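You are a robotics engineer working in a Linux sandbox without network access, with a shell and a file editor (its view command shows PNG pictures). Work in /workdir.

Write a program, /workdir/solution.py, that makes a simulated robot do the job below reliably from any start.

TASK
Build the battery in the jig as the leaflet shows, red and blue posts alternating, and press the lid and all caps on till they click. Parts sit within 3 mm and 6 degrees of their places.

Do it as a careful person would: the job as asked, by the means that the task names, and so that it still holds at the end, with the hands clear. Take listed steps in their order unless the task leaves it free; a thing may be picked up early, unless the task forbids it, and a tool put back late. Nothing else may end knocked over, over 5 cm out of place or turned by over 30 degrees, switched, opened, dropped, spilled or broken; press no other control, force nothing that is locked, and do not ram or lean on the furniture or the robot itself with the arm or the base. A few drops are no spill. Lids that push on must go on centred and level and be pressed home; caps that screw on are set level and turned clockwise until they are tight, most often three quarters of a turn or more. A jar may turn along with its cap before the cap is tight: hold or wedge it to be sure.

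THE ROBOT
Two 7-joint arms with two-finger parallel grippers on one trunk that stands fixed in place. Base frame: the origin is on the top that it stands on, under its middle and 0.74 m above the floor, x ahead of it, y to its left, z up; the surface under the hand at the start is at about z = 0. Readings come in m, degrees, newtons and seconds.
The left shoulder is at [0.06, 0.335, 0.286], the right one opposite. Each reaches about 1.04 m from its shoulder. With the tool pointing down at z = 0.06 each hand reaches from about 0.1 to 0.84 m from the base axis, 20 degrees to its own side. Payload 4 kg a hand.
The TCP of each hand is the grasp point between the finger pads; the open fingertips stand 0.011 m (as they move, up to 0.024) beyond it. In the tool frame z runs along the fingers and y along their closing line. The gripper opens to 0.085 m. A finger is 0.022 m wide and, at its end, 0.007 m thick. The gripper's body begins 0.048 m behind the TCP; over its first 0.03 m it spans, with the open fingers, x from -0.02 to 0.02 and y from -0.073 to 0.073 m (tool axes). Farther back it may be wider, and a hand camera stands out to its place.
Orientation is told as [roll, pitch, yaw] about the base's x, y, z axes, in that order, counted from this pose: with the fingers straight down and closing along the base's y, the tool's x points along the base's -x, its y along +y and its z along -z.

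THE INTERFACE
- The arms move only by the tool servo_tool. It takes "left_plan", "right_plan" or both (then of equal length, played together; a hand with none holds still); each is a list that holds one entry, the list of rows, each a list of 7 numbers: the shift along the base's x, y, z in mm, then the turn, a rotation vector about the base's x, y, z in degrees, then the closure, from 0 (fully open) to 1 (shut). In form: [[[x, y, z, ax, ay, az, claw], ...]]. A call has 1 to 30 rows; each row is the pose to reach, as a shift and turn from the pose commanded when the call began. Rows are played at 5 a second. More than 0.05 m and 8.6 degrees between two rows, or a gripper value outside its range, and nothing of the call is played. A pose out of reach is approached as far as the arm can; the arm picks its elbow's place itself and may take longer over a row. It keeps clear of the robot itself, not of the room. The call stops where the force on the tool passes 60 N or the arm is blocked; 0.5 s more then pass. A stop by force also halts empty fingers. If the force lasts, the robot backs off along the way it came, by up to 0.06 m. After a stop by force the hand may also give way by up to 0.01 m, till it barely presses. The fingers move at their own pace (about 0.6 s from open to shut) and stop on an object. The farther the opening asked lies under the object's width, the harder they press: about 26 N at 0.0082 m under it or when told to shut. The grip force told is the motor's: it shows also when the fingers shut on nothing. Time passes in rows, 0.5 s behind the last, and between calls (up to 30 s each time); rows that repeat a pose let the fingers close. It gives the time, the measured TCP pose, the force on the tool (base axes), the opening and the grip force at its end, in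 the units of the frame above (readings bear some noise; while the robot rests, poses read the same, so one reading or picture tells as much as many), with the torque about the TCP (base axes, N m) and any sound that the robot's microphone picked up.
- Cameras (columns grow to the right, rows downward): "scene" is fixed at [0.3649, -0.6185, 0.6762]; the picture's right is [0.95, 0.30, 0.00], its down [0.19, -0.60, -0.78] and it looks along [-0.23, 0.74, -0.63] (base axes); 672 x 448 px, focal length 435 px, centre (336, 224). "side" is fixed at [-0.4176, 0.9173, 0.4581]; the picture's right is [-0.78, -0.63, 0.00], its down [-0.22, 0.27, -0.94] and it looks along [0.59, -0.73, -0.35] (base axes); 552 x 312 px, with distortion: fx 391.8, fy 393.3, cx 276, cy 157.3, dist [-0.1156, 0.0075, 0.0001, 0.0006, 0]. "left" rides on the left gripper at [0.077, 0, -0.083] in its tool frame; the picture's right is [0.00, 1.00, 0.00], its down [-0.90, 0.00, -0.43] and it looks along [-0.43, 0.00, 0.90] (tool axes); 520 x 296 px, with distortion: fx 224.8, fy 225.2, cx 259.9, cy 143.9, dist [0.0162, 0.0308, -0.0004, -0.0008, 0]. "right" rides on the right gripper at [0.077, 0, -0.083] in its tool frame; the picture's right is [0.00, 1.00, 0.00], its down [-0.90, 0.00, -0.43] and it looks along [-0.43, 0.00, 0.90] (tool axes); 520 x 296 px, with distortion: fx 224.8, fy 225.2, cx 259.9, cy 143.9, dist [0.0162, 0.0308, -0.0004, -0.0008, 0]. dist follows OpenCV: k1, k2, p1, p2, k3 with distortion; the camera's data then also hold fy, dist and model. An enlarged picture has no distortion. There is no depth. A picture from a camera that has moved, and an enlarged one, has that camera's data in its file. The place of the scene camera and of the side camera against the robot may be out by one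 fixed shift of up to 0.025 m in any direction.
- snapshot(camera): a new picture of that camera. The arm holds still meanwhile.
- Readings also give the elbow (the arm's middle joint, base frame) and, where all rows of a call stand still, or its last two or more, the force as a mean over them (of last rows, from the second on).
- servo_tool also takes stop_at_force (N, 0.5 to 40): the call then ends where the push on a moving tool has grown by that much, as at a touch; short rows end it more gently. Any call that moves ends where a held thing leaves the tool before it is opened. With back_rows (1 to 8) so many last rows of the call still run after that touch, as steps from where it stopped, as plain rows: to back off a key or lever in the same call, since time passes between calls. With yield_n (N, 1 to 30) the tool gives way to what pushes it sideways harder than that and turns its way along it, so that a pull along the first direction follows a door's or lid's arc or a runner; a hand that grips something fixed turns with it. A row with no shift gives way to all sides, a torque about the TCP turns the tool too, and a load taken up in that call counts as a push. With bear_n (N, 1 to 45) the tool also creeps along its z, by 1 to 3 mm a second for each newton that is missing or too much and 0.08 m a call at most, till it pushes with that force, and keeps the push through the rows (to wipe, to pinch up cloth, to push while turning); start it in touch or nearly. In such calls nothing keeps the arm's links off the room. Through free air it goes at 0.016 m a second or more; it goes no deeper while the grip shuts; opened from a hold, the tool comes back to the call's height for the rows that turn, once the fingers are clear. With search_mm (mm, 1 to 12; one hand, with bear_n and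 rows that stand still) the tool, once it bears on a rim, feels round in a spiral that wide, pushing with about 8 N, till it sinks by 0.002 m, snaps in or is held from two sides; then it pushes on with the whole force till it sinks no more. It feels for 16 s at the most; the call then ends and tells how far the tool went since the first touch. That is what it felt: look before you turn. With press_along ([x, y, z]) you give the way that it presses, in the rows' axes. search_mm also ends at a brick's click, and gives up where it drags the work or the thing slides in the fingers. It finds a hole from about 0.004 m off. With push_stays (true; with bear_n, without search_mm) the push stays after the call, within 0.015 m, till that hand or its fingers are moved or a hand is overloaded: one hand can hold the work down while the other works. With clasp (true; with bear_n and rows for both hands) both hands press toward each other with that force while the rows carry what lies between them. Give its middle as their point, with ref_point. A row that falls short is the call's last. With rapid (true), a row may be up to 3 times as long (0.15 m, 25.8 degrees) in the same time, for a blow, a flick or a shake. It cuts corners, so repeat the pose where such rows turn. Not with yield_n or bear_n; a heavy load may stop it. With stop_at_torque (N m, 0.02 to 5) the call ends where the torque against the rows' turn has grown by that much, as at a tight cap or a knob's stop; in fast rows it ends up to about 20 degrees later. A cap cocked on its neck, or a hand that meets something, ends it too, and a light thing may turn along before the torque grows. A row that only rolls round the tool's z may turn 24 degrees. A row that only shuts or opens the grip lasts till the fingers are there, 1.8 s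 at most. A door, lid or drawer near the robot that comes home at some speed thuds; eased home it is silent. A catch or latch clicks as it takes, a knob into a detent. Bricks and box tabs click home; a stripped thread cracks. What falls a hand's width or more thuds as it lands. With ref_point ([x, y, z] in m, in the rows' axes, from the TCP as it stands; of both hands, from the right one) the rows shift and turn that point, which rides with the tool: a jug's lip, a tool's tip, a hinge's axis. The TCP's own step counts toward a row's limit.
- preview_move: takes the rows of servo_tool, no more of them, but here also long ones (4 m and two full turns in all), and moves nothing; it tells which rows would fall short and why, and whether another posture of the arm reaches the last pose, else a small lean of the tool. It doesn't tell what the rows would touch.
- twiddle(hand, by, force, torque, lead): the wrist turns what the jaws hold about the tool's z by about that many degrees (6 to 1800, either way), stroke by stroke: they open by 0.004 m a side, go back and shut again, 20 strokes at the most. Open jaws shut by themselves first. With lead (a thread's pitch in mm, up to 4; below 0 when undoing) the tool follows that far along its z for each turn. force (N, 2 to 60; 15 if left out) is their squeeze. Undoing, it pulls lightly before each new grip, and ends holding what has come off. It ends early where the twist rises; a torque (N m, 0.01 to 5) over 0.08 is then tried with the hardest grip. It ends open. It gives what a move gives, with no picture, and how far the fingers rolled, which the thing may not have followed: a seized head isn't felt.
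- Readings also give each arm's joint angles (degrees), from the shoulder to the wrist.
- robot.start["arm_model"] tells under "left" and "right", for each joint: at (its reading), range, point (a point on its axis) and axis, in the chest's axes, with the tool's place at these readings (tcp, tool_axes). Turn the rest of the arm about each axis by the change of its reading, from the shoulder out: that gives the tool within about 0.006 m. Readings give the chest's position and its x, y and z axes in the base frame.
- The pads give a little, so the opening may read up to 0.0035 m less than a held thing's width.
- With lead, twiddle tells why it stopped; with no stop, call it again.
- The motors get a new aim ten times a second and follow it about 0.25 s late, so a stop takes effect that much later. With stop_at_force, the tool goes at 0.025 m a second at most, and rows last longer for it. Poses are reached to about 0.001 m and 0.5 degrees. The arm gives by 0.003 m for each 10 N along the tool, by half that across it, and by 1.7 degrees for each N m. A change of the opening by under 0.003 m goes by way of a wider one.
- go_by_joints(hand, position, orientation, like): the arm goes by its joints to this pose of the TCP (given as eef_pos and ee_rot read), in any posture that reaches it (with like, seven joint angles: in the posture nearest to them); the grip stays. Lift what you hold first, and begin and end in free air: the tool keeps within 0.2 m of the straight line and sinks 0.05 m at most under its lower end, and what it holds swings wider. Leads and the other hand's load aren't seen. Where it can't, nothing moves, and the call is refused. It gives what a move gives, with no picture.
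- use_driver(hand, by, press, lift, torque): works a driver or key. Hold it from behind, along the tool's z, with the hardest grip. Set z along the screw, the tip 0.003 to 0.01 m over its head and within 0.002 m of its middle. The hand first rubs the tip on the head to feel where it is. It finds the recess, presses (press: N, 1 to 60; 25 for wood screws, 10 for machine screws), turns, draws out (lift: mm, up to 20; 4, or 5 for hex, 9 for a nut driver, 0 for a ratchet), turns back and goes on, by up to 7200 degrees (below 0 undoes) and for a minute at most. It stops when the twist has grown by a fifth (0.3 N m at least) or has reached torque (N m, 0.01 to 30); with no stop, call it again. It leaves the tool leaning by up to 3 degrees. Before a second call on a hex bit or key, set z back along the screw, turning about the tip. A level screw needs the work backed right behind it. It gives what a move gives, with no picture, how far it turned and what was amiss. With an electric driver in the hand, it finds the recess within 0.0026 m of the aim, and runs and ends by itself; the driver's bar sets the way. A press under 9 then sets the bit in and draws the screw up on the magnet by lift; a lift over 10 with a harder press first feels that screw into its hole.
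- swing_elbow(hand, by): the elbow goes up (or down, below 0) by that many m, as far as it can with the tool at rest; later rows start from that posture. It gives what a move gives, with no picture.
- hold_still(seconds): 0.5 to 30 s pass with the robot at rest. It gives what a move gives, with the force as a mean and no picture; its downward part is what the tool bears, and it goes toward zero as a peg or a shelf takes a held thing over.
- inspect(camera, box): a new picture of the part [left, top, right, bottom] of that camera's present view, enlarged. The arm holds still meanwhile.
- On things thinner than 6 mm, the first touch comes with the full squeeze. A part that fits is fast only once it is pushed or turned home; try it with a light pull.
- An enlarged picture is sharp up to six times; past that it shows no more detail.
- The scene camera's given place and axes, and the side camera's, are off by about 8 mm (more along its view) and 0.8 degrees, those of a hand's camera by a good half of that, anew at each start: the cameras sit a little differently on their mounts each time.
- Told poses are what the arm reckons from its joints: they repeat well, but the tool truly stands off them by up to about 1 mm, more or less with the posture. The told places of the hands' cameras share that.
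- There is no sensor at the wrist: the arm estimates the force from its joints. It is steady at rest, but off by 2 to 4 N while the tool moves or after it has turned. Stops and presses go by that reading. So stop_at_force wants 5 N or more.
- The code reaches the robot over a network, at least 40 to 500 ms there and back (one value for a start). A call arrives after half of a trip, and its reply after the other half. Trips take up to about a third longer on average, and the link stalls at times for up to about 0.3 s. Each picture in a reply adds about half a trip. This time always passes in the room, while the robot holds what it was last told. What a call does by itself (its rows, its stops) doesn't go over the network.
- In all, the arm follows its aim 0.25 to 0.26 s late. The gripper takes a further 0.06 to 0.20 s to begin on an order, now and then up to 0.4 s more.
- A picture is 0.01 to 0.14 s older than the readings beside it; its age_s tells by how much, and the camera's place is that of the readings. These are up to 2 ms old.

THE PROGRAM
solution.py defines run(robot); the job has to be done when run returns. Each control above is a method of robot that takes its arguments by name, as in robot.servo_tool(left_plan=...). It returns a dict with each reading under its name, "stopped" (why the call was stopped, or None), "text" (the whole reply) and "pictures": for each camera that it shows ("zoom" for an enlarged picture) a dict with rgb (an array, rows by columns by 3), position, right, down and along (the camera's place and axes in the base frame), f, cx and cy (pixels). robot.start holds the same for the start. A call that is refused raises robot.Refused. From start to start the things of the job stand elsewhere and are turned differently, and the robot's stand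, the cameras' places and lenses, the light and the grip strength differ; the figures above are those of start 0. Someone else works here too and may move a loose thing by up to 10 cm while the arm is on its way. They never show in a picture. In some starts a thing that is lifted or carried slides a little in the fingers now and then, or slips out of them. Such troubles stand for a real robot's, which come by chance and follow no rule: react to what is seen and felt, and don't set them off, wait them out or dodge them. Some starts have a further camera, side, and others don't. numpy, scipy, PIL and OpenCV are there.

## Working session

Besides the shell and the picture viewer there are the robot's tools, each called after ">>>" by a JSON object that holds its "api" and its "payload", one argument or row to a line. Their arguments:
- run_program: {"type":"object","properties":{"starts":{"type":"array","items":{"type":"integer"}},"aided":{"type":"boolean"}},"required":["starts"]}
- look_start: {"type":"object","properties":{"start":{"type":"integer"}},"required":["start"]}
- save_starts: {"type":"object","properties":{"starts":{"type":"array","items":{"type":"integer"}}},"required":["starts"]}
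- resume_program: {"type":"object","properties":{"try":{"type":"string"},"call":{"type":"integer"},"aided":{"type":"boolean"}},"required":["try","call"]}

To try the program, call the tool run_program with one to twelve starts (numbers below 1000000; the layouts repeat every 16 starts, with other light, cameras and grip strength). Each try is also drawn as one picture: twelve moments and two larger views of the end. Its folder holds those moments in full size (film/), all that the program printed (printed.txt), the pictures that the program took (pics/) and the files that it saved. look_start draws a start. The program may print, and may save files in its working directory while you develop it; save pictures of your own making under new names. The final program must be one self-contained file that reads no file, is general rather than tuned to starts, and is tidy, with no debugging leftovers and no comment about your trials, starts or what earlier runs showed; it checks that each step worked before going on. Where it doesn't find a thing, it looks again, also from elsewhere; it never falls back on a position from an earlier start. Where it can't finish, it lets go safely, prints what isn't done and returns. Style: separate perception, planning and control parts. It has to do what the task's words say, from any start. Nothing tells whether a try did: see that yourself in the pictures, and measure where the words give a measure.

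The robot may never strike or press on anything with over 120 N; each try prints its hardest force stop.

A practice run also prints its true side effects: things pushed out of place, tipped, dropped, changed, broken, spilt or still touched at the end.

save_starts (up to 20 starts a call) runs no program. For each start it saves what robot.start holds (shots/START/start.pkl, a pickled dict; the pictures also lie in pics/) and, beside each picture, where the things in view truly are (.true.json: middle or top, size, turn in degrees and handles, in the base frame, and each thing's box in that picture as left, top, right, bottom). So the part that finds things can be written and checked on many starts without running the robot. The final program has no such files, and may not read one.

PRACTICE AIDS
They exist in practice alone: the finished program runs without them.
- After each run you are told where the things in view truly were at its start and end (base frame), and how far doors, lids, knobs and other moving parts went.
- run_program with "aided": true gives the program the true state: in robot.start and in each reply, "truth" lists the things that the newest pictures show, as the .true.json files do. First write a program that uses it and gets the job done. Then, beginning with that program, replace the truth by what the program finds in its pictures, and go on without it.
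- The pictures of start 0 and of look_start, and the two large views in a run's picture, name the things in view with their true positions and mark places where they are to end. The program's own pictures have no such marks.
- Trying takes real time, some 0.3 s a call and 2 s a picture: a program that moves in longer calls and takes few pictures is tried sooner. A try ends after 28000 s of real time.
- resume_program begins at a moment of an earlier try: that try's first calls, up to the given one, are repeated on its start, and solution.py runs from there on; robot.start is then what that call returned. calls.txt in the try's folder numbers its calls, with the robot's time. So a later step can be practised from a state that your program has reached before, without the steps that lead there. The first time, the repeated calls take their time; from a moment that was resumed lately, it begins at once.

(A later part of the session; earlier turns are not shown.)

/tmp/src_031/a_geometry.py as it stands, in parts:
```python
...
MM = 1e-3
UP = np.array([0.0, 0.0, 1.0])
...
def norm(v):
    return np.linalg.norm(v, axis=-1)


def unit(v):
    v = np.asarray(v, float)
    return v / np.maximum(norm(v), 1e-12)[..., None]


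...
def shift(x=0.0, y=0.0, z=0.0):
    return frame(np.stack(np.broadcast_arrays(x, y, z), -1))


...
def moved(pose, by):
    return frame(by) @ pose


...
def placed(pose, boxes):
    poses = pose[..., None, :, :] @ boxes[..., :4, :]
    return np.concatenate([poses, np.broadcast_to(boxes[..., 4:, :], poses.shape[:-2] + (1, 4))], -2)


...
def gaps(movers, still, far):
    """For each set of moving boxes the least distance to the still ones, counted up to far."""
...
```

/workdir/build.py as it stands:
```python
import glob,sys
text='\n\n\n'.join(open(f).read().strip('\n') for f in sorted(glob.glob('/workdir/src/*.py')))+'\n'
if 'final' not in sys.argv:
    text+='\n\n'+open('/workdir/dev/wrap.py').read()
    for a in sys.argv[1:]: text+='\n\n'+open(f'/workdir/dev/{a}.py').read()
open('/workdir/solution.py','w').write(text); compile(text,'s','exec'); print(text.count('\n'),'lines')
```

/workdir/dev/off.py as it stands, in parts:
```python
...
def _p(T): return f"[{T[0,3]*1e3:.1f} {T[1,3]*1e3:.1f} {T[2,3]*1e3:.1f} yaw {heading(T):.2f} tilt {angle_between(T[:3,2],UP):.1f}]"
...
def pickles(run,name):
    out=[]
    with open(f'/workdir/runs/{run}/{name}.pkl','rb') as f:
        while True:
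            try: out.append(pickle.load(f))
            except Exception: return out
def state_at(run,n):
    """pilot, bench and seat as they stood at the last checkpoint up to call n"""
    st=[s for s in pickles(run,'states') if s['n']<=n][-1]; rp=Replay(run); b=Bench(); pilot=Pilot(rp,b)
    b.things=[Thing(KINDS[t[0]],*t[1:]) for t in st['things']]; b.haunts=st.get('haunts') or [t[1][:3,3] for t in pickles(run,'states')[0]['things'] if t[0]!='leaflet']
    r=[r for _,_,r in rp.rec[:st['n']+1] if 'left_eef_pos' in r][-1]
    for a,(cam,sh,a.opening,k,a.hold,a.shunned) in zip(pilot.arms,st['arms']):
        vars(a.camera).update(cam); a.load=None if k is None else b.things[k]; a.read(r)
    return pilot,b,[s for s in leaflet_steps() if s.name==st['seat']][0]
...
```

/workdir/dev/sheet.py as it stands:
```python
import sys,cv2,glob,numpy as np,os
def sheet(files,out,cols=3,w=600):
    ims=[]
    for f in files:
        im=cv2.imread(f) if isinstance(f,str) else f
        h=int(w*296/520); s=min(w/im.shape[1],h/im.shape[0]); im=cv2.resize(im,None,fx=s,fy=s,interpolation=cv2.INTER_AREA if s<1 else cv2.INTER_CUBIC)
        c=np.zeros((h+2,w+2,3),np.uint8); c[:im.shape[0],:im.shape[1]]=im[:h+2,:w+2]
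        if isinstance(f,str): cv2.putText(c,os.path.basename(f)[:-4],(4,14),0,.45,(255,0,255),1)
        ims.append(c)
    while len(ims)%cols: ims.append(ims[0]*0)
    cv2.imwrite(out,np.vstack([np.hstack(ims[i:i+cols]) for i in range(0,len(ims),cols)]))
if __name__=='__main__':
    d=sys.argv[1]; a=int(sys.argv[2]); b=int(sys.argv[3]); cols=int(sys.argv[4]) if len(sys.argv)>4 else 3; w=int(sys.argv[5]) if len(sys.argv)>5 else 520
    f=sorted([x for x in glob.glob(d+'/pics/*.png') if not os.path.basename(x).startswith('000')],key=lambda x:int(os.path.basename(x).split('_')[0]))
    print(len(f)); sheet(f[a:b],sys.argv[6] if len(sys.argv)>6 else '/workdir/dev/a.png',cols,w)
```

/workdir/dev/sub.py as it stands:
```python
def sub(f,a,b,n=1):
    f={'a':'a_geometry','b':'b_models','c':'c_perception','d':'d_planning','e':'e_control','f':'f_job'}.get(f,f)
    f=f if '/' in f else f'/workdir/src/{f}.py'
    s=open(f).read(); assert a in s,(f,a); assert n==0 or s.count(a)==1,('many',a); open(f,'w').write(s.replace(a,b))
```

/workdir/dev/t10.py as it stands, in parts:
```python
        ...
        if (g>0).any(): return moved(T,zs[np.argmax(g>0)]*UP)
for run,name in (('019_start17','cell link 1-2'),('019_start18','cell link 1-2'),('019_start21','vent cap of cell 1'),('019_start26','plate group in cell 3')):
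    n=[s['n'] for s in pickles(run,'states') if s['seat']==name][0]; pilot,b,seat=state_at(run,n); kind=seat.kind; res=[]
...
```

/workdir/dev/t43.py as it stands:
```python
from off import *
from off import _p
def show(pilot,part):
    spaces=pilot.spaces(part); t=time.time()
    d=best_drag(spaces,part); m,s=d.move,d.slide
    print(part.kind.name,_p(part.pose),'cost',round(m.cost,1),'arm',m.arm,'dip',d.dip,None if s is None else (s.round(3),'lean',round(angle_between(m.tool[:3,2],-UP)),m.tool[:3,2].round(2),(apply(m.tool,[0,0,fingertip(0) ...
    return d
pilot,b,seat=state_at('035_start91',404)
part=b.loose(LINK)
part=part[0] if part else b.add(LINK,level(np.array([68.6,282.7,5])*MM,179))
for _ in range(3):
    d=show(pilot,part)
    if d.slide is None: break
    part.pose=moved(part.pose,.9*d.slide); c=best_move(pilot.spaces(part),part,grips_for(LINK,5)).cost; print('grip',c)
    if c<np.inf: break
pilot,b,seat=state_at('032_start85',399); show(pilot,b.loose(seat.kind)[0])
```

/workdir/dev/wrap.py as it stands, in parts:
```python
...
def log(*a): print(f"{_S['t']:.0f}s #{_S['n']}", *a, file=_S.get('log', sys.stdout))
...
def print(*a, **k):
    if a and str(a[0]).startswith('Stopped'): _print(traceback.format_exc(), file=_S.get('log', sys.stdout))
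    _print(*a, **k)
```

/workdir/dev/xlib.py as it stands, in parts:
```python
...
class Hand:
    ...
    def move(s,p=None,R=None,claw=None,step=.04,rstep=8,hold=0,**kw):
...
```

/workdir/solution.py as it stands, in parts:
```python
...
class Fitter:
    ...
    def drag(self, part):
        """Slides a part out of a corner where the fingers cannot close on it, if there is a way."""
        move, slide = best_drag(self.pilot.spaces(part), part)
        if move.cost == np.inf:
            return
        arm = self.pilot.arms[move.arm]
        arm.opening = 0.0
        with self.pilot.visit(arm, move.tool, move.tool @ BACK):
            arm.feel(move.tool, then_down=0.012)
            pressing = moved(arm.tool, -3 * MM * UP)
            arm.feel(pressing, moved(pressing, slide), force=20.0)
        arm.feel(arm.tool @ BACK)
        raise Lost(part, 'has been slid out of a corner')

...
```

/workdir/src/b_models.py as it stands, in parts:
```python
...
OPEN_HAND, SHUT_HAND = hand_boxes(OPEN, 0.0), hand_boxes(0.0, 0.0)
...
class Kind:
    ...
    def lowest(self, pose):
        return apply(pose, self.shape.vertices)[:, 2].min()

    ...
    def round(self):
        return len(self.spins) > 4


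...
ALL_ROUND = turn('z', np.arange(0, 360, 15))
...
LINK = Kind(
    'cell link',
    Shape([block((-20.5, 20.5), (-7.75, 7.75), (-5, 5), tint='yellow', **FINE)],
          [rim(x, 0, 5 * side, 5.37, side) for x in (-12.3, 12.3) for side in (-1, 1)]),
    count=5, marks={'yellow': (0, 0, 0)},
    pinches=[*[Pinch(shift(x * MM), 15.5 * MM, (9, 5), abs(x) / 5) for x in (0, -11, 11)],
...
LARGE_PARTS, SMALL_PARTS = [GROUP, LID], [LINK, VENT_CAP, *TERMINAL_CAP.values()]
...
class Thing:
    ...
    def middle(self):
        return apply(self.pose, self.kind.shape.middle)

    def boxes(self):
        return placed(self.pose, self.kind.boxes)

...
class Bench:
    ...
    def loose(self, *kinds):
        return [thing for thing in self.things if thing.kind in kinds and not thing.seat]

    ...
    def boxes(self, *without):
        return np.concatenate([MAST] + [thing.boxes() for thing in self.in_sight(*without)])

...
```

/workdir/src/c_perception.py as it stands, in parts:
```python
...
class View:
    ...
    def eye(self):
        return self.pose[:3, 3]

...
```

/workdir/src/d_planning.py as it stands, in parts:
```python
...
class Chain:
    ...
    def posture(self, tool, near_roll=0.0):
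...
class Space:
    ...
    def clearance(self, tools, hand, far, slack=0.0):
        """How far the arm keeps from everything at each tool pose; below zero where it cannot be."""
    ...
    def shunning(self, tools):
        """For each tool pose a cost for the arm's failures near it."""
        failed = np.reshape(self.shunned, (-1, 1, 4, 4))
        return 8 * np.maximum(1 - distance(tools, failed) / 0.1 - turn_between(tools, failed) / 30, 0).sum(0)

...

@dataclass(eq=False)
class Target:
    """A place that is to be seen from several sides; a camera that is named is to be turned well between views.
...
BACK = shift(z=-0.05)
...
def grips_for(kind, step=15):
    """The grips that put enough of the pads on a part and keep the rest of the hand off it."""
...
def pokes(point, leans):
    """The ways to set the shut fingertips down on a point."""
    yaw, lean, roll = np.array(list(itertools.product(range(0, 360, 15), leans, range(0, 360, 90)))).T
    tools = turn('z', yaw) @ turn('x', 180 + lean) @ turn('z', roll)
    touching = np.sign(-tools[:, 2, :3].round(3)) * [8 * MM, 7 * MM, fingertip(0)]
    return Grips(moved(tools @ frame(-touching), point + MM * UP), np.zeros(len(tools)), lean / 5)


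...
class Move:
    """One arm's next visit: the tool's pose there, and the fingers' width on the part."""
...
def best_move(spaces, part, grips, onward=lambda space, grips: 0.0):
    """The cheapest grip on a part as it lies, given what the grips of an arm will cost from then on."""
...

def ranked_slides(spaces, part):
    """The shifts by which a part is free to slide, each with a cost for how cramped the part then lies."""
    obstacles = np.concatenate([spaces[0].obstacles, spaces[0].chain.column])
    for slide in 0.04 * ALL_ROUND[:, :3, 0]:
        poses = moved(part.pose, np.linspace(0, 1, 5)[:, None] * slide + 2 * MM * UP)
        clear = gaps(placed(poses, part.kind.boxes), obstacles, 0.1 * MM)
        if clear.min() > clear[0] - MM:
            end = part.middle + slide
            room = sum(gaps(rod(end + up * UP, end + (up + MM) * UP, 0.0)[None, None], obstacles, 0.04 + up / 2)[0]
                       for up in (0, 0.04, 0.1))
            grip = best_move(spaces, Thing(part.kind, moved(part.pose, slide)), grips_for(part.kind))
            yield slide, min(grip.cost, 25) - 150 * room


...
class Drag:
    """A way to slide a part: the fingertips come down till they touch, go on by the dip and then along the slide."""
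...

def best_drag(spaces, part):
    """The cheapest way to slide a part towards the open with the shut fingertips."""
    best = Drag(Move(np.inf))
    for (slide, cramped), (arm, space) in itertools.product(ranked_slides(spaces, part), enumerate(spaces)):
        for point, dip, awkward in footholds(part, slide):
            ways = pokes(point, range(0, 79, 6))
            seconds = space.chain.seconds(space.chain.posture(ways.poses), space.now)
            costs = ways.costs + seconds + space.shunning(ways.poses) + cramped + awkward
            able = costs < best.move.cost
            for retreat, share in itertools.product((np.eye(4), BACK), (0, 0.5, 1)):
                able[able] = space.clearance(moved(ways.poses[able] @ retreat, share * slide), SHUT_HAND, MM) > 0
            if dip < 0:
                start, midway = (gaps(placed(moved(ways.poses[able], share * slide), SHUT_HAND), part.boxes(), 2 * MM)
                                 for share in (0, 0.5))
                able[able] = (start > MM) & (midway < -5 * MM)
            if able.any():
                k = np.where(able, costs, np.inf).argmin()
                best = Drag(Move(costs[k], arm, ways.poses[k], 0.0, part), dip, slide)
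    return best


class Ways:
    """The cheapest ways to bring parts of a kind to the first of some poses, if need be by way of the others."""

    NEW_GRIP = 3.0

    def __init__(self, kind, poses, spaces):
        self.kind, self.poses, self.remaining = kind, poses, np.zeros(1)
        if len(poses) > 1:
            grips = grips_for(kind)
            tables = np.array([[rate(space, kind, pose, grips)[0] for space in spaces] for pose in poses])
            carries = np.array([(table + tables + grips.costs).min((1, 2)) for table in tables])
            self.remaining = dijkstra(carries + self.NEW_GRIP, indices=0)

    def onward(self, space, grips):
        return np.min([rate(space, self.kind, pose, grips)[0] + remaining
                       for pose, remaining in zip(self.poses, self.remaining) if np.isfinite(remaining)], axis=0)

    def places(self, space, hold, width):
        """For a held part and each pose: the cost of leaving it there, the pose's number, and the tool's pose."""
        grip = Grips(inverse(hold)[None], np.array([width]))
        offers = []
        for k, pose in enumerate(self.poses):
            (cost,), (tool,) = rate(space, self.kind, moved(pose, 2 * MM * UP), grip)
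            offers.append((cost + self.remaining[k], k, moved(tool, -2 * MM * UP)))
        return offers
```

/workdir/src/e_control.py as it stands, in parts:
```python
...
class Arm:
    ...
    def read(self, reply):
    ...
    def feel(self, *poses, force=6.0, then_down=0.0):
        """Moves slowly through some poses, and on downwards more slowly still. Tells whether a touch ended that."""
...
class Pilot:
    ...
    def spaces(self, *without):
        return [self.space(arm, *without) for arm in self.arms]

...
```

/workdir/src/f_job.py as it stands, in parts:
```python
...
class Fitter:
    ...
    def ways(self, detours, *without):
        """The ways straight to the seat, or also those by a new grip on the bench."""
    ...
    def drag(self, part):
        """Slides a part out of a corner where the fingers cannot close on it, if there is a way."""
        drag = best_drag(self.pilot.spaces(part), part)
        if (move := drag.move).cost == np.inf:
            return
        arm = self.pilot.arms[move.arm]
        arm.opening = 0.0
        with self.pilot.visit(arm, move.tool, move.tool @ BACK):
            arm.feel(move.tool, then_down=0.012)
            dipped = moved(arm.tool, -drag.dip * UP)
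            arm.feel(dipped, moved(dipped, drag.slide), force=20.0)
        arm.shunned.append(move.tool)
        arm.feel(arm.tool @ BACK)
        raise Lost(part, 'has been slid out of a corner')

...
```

```bash
cd /workdir && python3 - <<'E'
exec(open('dev/sub.py').read())
sub('d',"""def ranked_slides(spaces, part):
    \"\"\"The shifts by which""","""def ranked_slides(spaces, part, length):
    \"\"\"The shifts by which""")
sub('d',"    for slide in 0.04 * ALL_ROUND[:, :3, 0]:","    for slide in length * ALL_ROUND[:, :3, 0]:")
sub('d',"""def best_drag(spaces, part):
    \"\"\"The cheapest way to slide a part towards the open with the shut fingertips.\"\"\"
    best = Drag(Move(np.inf))
    for (slide, cramped), (arm, space) in itertools.product(ranked_slides(spaces, part), enumerate(spaces)):""",
"""def best_drag(spaces, part, length):
    \"\"\"The cheapest way to slide a part that far towards the open with the shut fingertips.\"\"\"
    best = Drag(Move(np.inf))
    for (slide, cramped), (arm, space) in itertools.product(ranked_slides(spaces, part, length), enumerate(spaces)):""")
sub('d',"""                start, midway = (gaps(placed(moved(ways.poses[able], share * slide), SHUT_HAND), part.boxes(), 2 * MM)
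                                 for share in (0, 0.5))
                able[able] = (start > MM) & (midway < -5 * MM)""","""                first, later = (gaps(placed(moved(ways.poses[able], gone * unit(slide)), SHUT_HAND), part.boxes(), MM)
                                for gone in (0, 0.018))
                able[able] = (first > 0.5 * MM) & (later < -3 * MM)""")
sub('f',"""        drag = best_drag(self.pilot.spaces(part), part)
        if (move := drag.move).cost == np.inf:
            return
""","""        for length in (0.04, 0.024):
            drag = best_drag(self.pilot.spaces(part), part, length)
            if (move := drag.move).cost < np.inf:
                break
        else:
            return
""")
E
sed -i 's/d=best_drag(spaces,part);/d=best_drag(spaces,part,.04); d=d if d.slide is not None else best_drag(spaces,part,.024);/' dev/t43.py; python3 dev/t43.py
```

```text
cell link [68.6 282.7 5.0 yaw 179.00 tilt 0.0] cost 53.7 arm 1 dip -0.002 (array([0.024, 0.   , 0.   ]), 'lean', 30, array([ 0.25,  0.43, -0.87]), array([-0.0312, -0.012 ,  0.0015])) 28.3 s
grip inf
cell link [90.2 282.7 5.0 yaw 179.00 tilt 0.0] cost inf arm None dip None None 23.6 s
vent cap [71.0 -18.0 11.0 yaw -102.96 tilt 0.0] cost 7.6 arm 1 dip 0.003 (array([0.035, 0.02 , 0.   ]), 'lean', 60, array([-0.43, -0.75, -0.5 ]), array([-0.002 , -0.0035,  0.0189])) 12.6 s
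```

```bash
cd /workdir && cat > dev/t45.py <<'E'
from off import *
from off import _p
rng=np.random.default_rng(int(sys.argv[1])); n=bad=0; keep=[]
for s in sys.argv[2:]:
    run=f'035_start{s}'
    sts=pickles(run,'states')
    for name,kinds in (('cell link 1-2',[LINK]),('vent cap of cell 1',SMALL_PARTS[1:])):
        st=[x for x in sts if x['seat']==name]
        if not st: continue
        pilot,b,seat=state_at(run,st[0]['n'])
        for part in b.loose(*kinds):
            home=part.pose
            for _ in range(5):
                a=rng.uniform(0,6.283); P=moved(home,rng.uniform(.04,.1)*np.array([np.cos(a),np.sin(a),0])); P=moved(P,-part.kind.lowest(P)*UP)
                ob=np.concatenate([t.boxes() for t in b.things if t is not part])
                if gaps(placed(P,part.kind.boxes)[None],ob,.01)[0]<.003 or P[0,3]<-.03: continue
                if min(gaps(placed(P,part.kind.boxes)[None],arm.chain.column[:1],.01)[0] for arm in pilot.arms)<-.004: continue
                part.pose=P; n+=1; sp=pilot.spaces(part)
                if best_move(sp,part,grips_for(part.kind)).cost==np.inf and best_move(sp,part,grips_for(part.kind,5)).cost==np.inf:
                    bad+=1; d=best_drag(sp,part,.04); L=40
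                    if d.slide is None: d=best_drag(sp,part,.024); L=24
                    g=None
                    if d.slide is not None: part.pose=moved(P,d.slide); g=best_move(sp,part,grips_for(part.kind,5)).cost
                    print(s,part.kind.name,_p(P),'mast',round(norm(P[:2,3])*1e3),'col',round(min(norm(P[:2,3]-a.chain.shoulder[:2]) for a in pilot.arms)*1e3),'dip',d.dip,L,round(d.move.cost,1),'then',g,flush=True)
                    keep.append((run,st[0]['n'],b.things.index(part),P))
                part.pose=home
print(n,bad); pickle.dump(keep,open(f'/workdir/dev/hard{sys.argv[1]}.pkl','wb'))
E
(OMP_NUM_THREADS=1 timeout 560 python3 dev/t45.py 1 88 89 90 96 > dev/o1.txt 2>&1 &  OMP_NUM_THREADS=1 timeout 560 python3 dev/t45.py 2 92 97 98 99 > dev/o2.txt 2>&1; wait); cat dev/o1.txt dev/o2.txt
```

```text
89 cell link [15.9 -41.1 5.0 yaw -57.53 tilt 180.0] mast 44 col 292 dip None 24 inf then None
96 cell link [14.1 278.5 5.0 yaw -149.91 tilt 180.0] mast 279 col 69 dip 0.003 40 0.0 then 7.041994130391659
96 cell link [20.8 37.2 5.0 yaw 14.32 tilt 0.0] mast 43 col 295 dip None 24 inf then None
125 3
92 cell link [99.7 -283.9 7.8 yaw 8.60 tilt 90.0] mast 301 col 61 dip None 24 inf then None
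97 cell link [272.5 -324.8 5.0 yaw -47.14 tilt 0.0] mast 424 col 212 dip None 24 inf then None
97 cell link [94.8 -42.1 5.0 yaw 15.55 tilt 180.0] mast 104 col 290 dip 0.003 40 -6.9 then 6.511069226663023
98 cell link [-2.6 -337.0 5.0 yaw 2.15 tilt 180.0] mast 337 col 63 dip None 24 inf then None
98 vent cap [187.2 -197.2 9.0 yaw -2.65 tilt 90.0] mast 272 col 184 dip 0.003 40 -21.9 then 0.43757506981773275
112 5
```

```bash
cd /workdir && python3 - <<'E'
exec(open('dev/sub.py').read())
s=open('src/d_planning.py').read()
a=s.index('@dataclass\nclass Drag:'); z=s.index('class Ways:')
new='''def best_drag(spaces, part):
    """The cheapest way to slide a part towards the open under a fingertip: the move, and the shift."""
    top = np.r_[part.middle[:2], 2 * part.middle[2] - part.kind.lowest(part.pose)]
    offers = [(Move(np.inf), None)]
    for ahead, (slide, cramped) in itertools.product((0, 4, 8), ranked_slides(spaces, part)):
        ways = pokes(top + ahead * MM * unit(slide), range(0, 79, 6))
        for arm, space in enumerate(spaces):
            able = np.ones(len(ways.poses), bool)
            for retreat, share in itertools.product((np.eye(4), BACK), (0, 0.5, 1)):
                able[able] = space.clearance(moved(ways.poses[able] @ retreat, share * slide), SHUT_HAND, MM) > 0
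            seconds = space.chain.seconds(space.chain.posture(ways.poses), space.now)
            costs = np.where(able, ways.costs + seconds + space.shunning(ways.poses) + cramped + 3 * ahead, np.inf)
            offers.append((Move(costs.min(), arm, ways.poses[costs.argmin()], 0.0, part), slide))
    return min(offers, key=lambda offer: offer[0].cost)


'''
open('src/d_planning.py','w').write(s[:a]+new+s[z:])
sub('d',"def ranked_slides(spaces, part, length):","def ranked_slides(spaces, part):")
sub('d',"    for slide in length * ALL_ROUND[:, :3, 0]:","    for slide in 0.04 * ALL_ROUND[:, :3, 0]:")
sub('f',"""        for length in (0.04, 0.024):
            drag = best_drag(self.pilot.spaces(part), part, length)
            if (move := drag.move).cost < np.inf:
                break
        else:
            return
""","""        move, slide = best_drag(self.pilot.spaces(part), part)
        if move.cost == np.inf:
            return
""")
sub('f',"""            dipped = moved(arm.tool, -drag.dip * UP)
            arm.feel(dipped, moved(dipped, drag.slide), force=20.0)
""","""            pressing = moved(arm.tool, -3 * MM * UP)
            arm.feel(pressing, moved(pressing, slide), force=20.0)
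""")
E
python3 build.py; cat > dev/stats.py <<'E'
import sys,re,glob,numpy as np
for run in sorted(glob.glob(f'/workdir/runs/{sys.argv[1]}_*')):
    L=open(run+'/log.txt').read()
    low=[(m[1],float(m[2])) for m in re.finditer(r'refit +((?:held )?[a-z ]+?) sup (\S+)',L) if float(m[2])<.7]
    print(run[-7:],'snaps',L.count('heard: snap'),'pop',L.count('pop'),'press',L.count(' press '),'bench',L.count(' bench '),'search',L.count('felt'),'low',low, re.findall(r'END cpu \d+',L))
E
python3 dev/stats.py 035
```

```text
2377 lines
start88 snaps 9 pop 0 press 0 bench 7 search 0 low [('held plate group', 0.64), ('held plate group', 0.68), ('case', 0.0), ('blue terminal cap', 0.62)] ['END cpu 248']
start89 snaps 10 pop 1 press 0 bench 7 search 0 low [('plate group', 0.68), ('plate group', 0.56), ('case', 0.0)] ['END cpu 196']
start90 snaps 9 pop 0 press 0 bench 2 search 0 low [('case', 0.0)] ['END cpu 140']
start91 snaps 0 pop 0 press 0 bench 6 search 0 low [('held plate group', 0.68), ('case', 0.49), ('cell link', 0.03)] ['END cpu 239']
start92 snaps 10 pop 1 press 3 bench 2 search 0 low [('cell link', 0.53), ('cell link', 0.42), ('case', 0.0), ('lid', 0.56)] ['END cpu 145']
start93 snaps 9 pop 0 press 0 bench 1 search 0 low [('case', 0.0), ('blue terminal cap', 0.69)] ['END cpu 147']
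start94 snaps 0 pop 0 press 0 bench 2 search 0 low [] ['END cpu 150']
start95 snaps 10 pop 1 press 0 bench 2 search 0 low [('case', 0.0)] ['END cpu 113']
start96 snaps 10 pop 1 press 0 bench 7 search 0 low [('case', 0.0)] ['END cpu 195']
start97 snaps 9 pop 0 press 0 bench 6 search 0 low [('case', 0.0)] ['END cpu 153']
start98 snaps 9 pop 0 press 0 bench 10 search 0 low [('case', 0.0)] ['END cpu 235']
start99 snaps 9 pop 0 press 0 bench 5 search 0 low [('case', 0.0)] ['END cpu 156']
```

```bash
cd /workdir && for s in 89 92 95 96; do echo == $s; grep -v " go \|swing" runs/035_start$s/log.txt | grep -B4 -A7 "pop" | sed 's/stopped in row \([0-9]*\).*/row \1/' | cut -c1-150; done
```

```text
== 89
1304s #611   refit held vent cap sup 1.00 [206.7 -162.7 151.1 yaw 89.9 tilt 2.1] moved [ 0.8 -1.  -0.1] [-0.1  2.1 -0. ] 
1304s #612   refit  lid sup 0.95 [200.8 -99.1 77.5 yaw -0.2 tilt 0.0] moved [0.8 2.2 0.2] [-0.  0. -0.] 
1309s #614   reply [0.2073, -0.1571, 0.1463] F [0.2, 0.6, 1.4] w 0.0175 row 7
1309s #614 lower off [-0.   0.2  1.9] 
1312s #615   reply [0.2073, -0.1572, 0.1448] F [1.1, -0.2, 0.8] w 0.0175 heard: snap, pop | row 11
1313s #616   reply [0.2073, -0.1572, 0.1448] F [0.6, -0.6, -0.3] w 0.0265 heard: snap
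1313s #616 set_fingers 26.5 -> 26.5 F [0.6, -0.6, -0.3] 
1314s #618   refit  vent cap sup 1.00 [206.7 -160.8 118.1 yaw 89.8 tilt 0.0] moved [ 0.1 -0.2  0.1] [-0.  0. -0.] 
1314s #618 advance vent cap of cell 6
1314s #618 fill DONE vent cap of cell 6 clicks 7 cpu 1.0
1314s #618 advance red terminal cap
1314s #618 take right red terminal cap [183.4 -513.5 11.6 yaw -0.1 tilt 23.1] w 19 lean 23 in tool [ 0.   0.  19.2]
== 92
1017s #512   refit held blue terminal cap sup 0.93 [170.2 -264.4 148.2 yaw -60.0 tilt 0.3] moved [ 0.6 -0.1 -0.1] [0.  0.2 0. ] 
1017s #513   refit  lid sup 0.94 [200.0 -200.5 76.4 yaw 0.4 tilt 0.0] moved [ 0.3  1.6 -0.6] [ 0.1 -0.  -0.2] 
1022s #515   reply [0.1746, -0.2632, 0.1369] F [-0.4, 0.8, 0.4] w 0.0187 row 9
1022s #515 lower off [-0.2  0.1  3.6] 
1026s #516   reply [0.1746, -0.2637, 0.1342] F [-0.3, 1.5, 2.5] w 0.0187 heard: snap, pop | row 22
1028s #517 set_fingers 27.7 -> 28.1 F [-0.1, 0.2, 0.8] 
1029s #519   refit  blue terminal cap sup 0.70 [170.2 -260.2 114.1 yaw -59.6 tilt 0.2] moved [-0.2  2.   0. ] [-0.2  0.1 -0. ] 
1029s #519 advance blue terminal cap
1029s #519 press blue terminal cap [169.6 -261.7 114.7 yaw -59.9 tilt 0.0] 16 N
1045s #522   reply [0.1697, -0.2616, 0.148] F [-0.8, -0.4, 0.7] w 0.0 row 18
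1050s #523   reply [0.1698, -0.2621, 0.148] F [0.3, 0.8, 3.1] w 0.0 row 21
1052s #525   refit  blue terminal cap sup 0.84 [169.9 -263.2 115.5 yaw -59.9 tilt 0.1] moved [ 0.2 -1.5  0.1] [ 0. -0.  0.] 
== 95
672s #317   refit held vent cap sup 1.00 [205.5 -137.2 151.6 yaw 60.5 tilt 1.1] moved [-0.3  0.2  0.9] [0.  1.2 0. ] 
672s #318   refit  lid sup 0.98 [200.5 -199.0 76.6 yaw 0.3 tilt 0.0] moved [ 0.2 -0.3 -0. ] [ 0.   0.  -0.1] 
676s #320   reply [0.206, -0.1394, 0.1462] F [0.7, -0.1, 1.2] w 0.0176 row 6
676s #320 lower off [0.3 0.4 3.6] 
680s #321   reply [0.2058, -0.1398, 0.1447] F [-0.4, -0.4, 1.4] w 0.0176 heard: snap, pop | row 11
681s #322   reply [0.2056, -0.1399, 0.1446] F [-1.1, -0.7, 0.0] w 0.0265 heard: snap
681s #322 set_fingers 26.6 -> 26.5 F [-1.1, -0.7, 0.0] 
682s #324   refit  vent cap sup 1.00 [206.4 -137.9 118.7 yaw 60.3 tilt 0.1] moved [ 0.2 -0.5  0.2] [0.  0.1 0. ] 
682s #324 advance vent cap of cell 1
682s #324 fill DONE vent cap of cell 1 clicks 2 cpu 2.8
682s #324 advance vent cap of cell 2
682s #324 take right vent cap [212.0 -720.5 11.0 yaw -144.3 tilt 0.0] w 18 lean 15 in tool [-9.2  0.  25.1]
== 96
1286s #524   refit held red terminal cap sup 0.83 [168.3 263.1 149.3 yaw 29.9 tilt 3.4] moved [-0.3  0.8  0.4] [-0.1 -3.  -0.1] 
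1286s #525   refit  lid sup 0.89 [201.6 200.8 76.9 yaw -0.2 tilt 0.0] moved [ 2.5 -0.2 -0.6] [-0.  -0.   0.1] 
1291s #527   reply [0.1772, 0.26, 0.136] F [-0.2, 0.8, 1.6] w 0.0189 row 7
1291s #527 lower off [ 0.1 -0.4  1.9] 
1294s #528   reply [0.1779, 0.2598, 0.1345] F [0.3, -0.8, 0.7] w 0.0189 heard: snap, pop | row 11
1296s #529   reply [0.1769, 0.2598, 0.1345] F [0.9, -0.8, -0.2] w 0.0281 heard: snap
1296s #529 set_fingers 27.9 -> 28.1 F [0.9, -0.8, -0.2] 
1297s #531   refit  red terminal cap sup 0.80 [173.0 262.6 114.0 yaw 29.8 tilt 0.1] moved [1.2 0.3 0. ] [-0.  -0.1 -0. ] 
1297s #531 advance red terminal cap
1297s #531 fill DONE red terminal cap clicks 8 cpu 1.1
1297s #531 advance blue terminal cap
1297s #531 take left blue terminal cap [107.7 -160.6 24.9 yaw -87.2 tilt 0.0] w 19 lean 15 in tool [-3.6  0.  19.2]
```

```bash
cd /workdir; grep -v " go \|swing" runs/035_start92/log.txt | tail -14 | sed 's/stopped in row \([0-9]*\).*/row \1/' | cut -c1-150; grep "heard" runs/035_start92/log.txt | sed 's/stopped in row \([0-9]*\).*/row \1/' | cut -c1-150
```

```text
1026s #516   reply [0.1746, -0.2637, 0.1342] F [-0.3, 1.5, 2.5] w 0.0187 heard: snap, pop | row 22
1028s #517 set_fingers 27.7 -> 28.1 F [-0.1, 0.2, 0.8] 
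1029s #519   refit  blue terminal cap sup 0.70 [170.2 -260.2 114.1 yaw -59.6 tilt 0.2] moved [-0.2  2.   0. ] [-0.2  0.1 -0. ] 
1029s #519 advance blue terminal cap
1029s #519 press blue terminal cap [169.6 -261.7 114.7 yaw -59.9 tilt 0.0] 16 N
1045s #522   reply [0.1697, -0.2616, 0.148] F [-0.8, -0.4, 0.7] w 0.0 row 18
1050s #523   reply [0.1698, -0.2621, 0.148] F [0.3, 0.8, 3.1] w 0.0 row 21
1052s #525   refit  blue terminal cap sup 0.84 [169.9 -263.2 115.5 yaw -59.9 tilt 0.1] moved [ 0.2 -1.5  0.1] [ 0. -0.  0.] 
1052s #525 press lid [199.7 -202.1 77.0 yaw 0.1 tilt 0.0] 29 N
1057s #527   reply [0.181, -0.2019, 0.1291] F [0.9, -0.6, 0.2] w 0.0 heard: snap | row 16
1062s #528   reply [0.181, -0.2017, 0.1291] F [-0.1, 1.1, 1.9] w 0.0 row 22
1064s #530   refit  lid sup 0.96 [200.3 -202.1 78.1 yaw 0.3 tilt 0.1] moved [ 0.6  0.  -0.5] [-0.  -0.1 -0.2] 
1064s #530 fill DONE blue terminal cap clicks 9 cpu 4.7
1074s #534 END cpu 145
754s #383   reply [0.1822, -0.1998, 0.1353] F [-0.3, 2.2, -0.2] w 0.0 heard: snap | row 12
800s #405   reply [0.2057, -0.1404, 0.1447] F [0.2, -0.2, 0.1] w 0.0179 heard: snap | row 16
826s #419   reply [0.2057, -0.1648, 0.1445] F [0.1, 0.0, -0.3] w 0.0179 heard: snap | row 18
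861s #435   reply [0.2058, -0.1896, 0.1456] F [-0.1, 0.7, 0.5] w 0.0179 heard: snap | row 11
890s #449   reply [0.2059, -0.2137, 0.1461] F [0.4, 0.5, 0.3] w 0.0175 heard: snap | row 11
915s #463   reply [0.2076, -0.2331, 0.1459] F [0.2, 0.7, 0.6] w 0.0179 heard: snap | row 12
953s #480   reply [0.2063, -0.2602, 0.147] F [-1.0, 0.1, -0.1] w 0.0179 heard: snap | row 8
991s #500   reply [0.1664, -0.1379, 0.1334] F [0.4, -0.9, 1.1] w 0.0187 heard: snap | row 15
1026s #516   reply [0.1746, -0.2637, 0.1342] F [-0.3, 1.5, 2.5] w 0.0187 heard: snap, pop | row 22
1057s #527   reply [0.181, -0.2019, 0.1291] F [0.9, -0.6, 0.2] w 0.0 heard: snap | row 16
```

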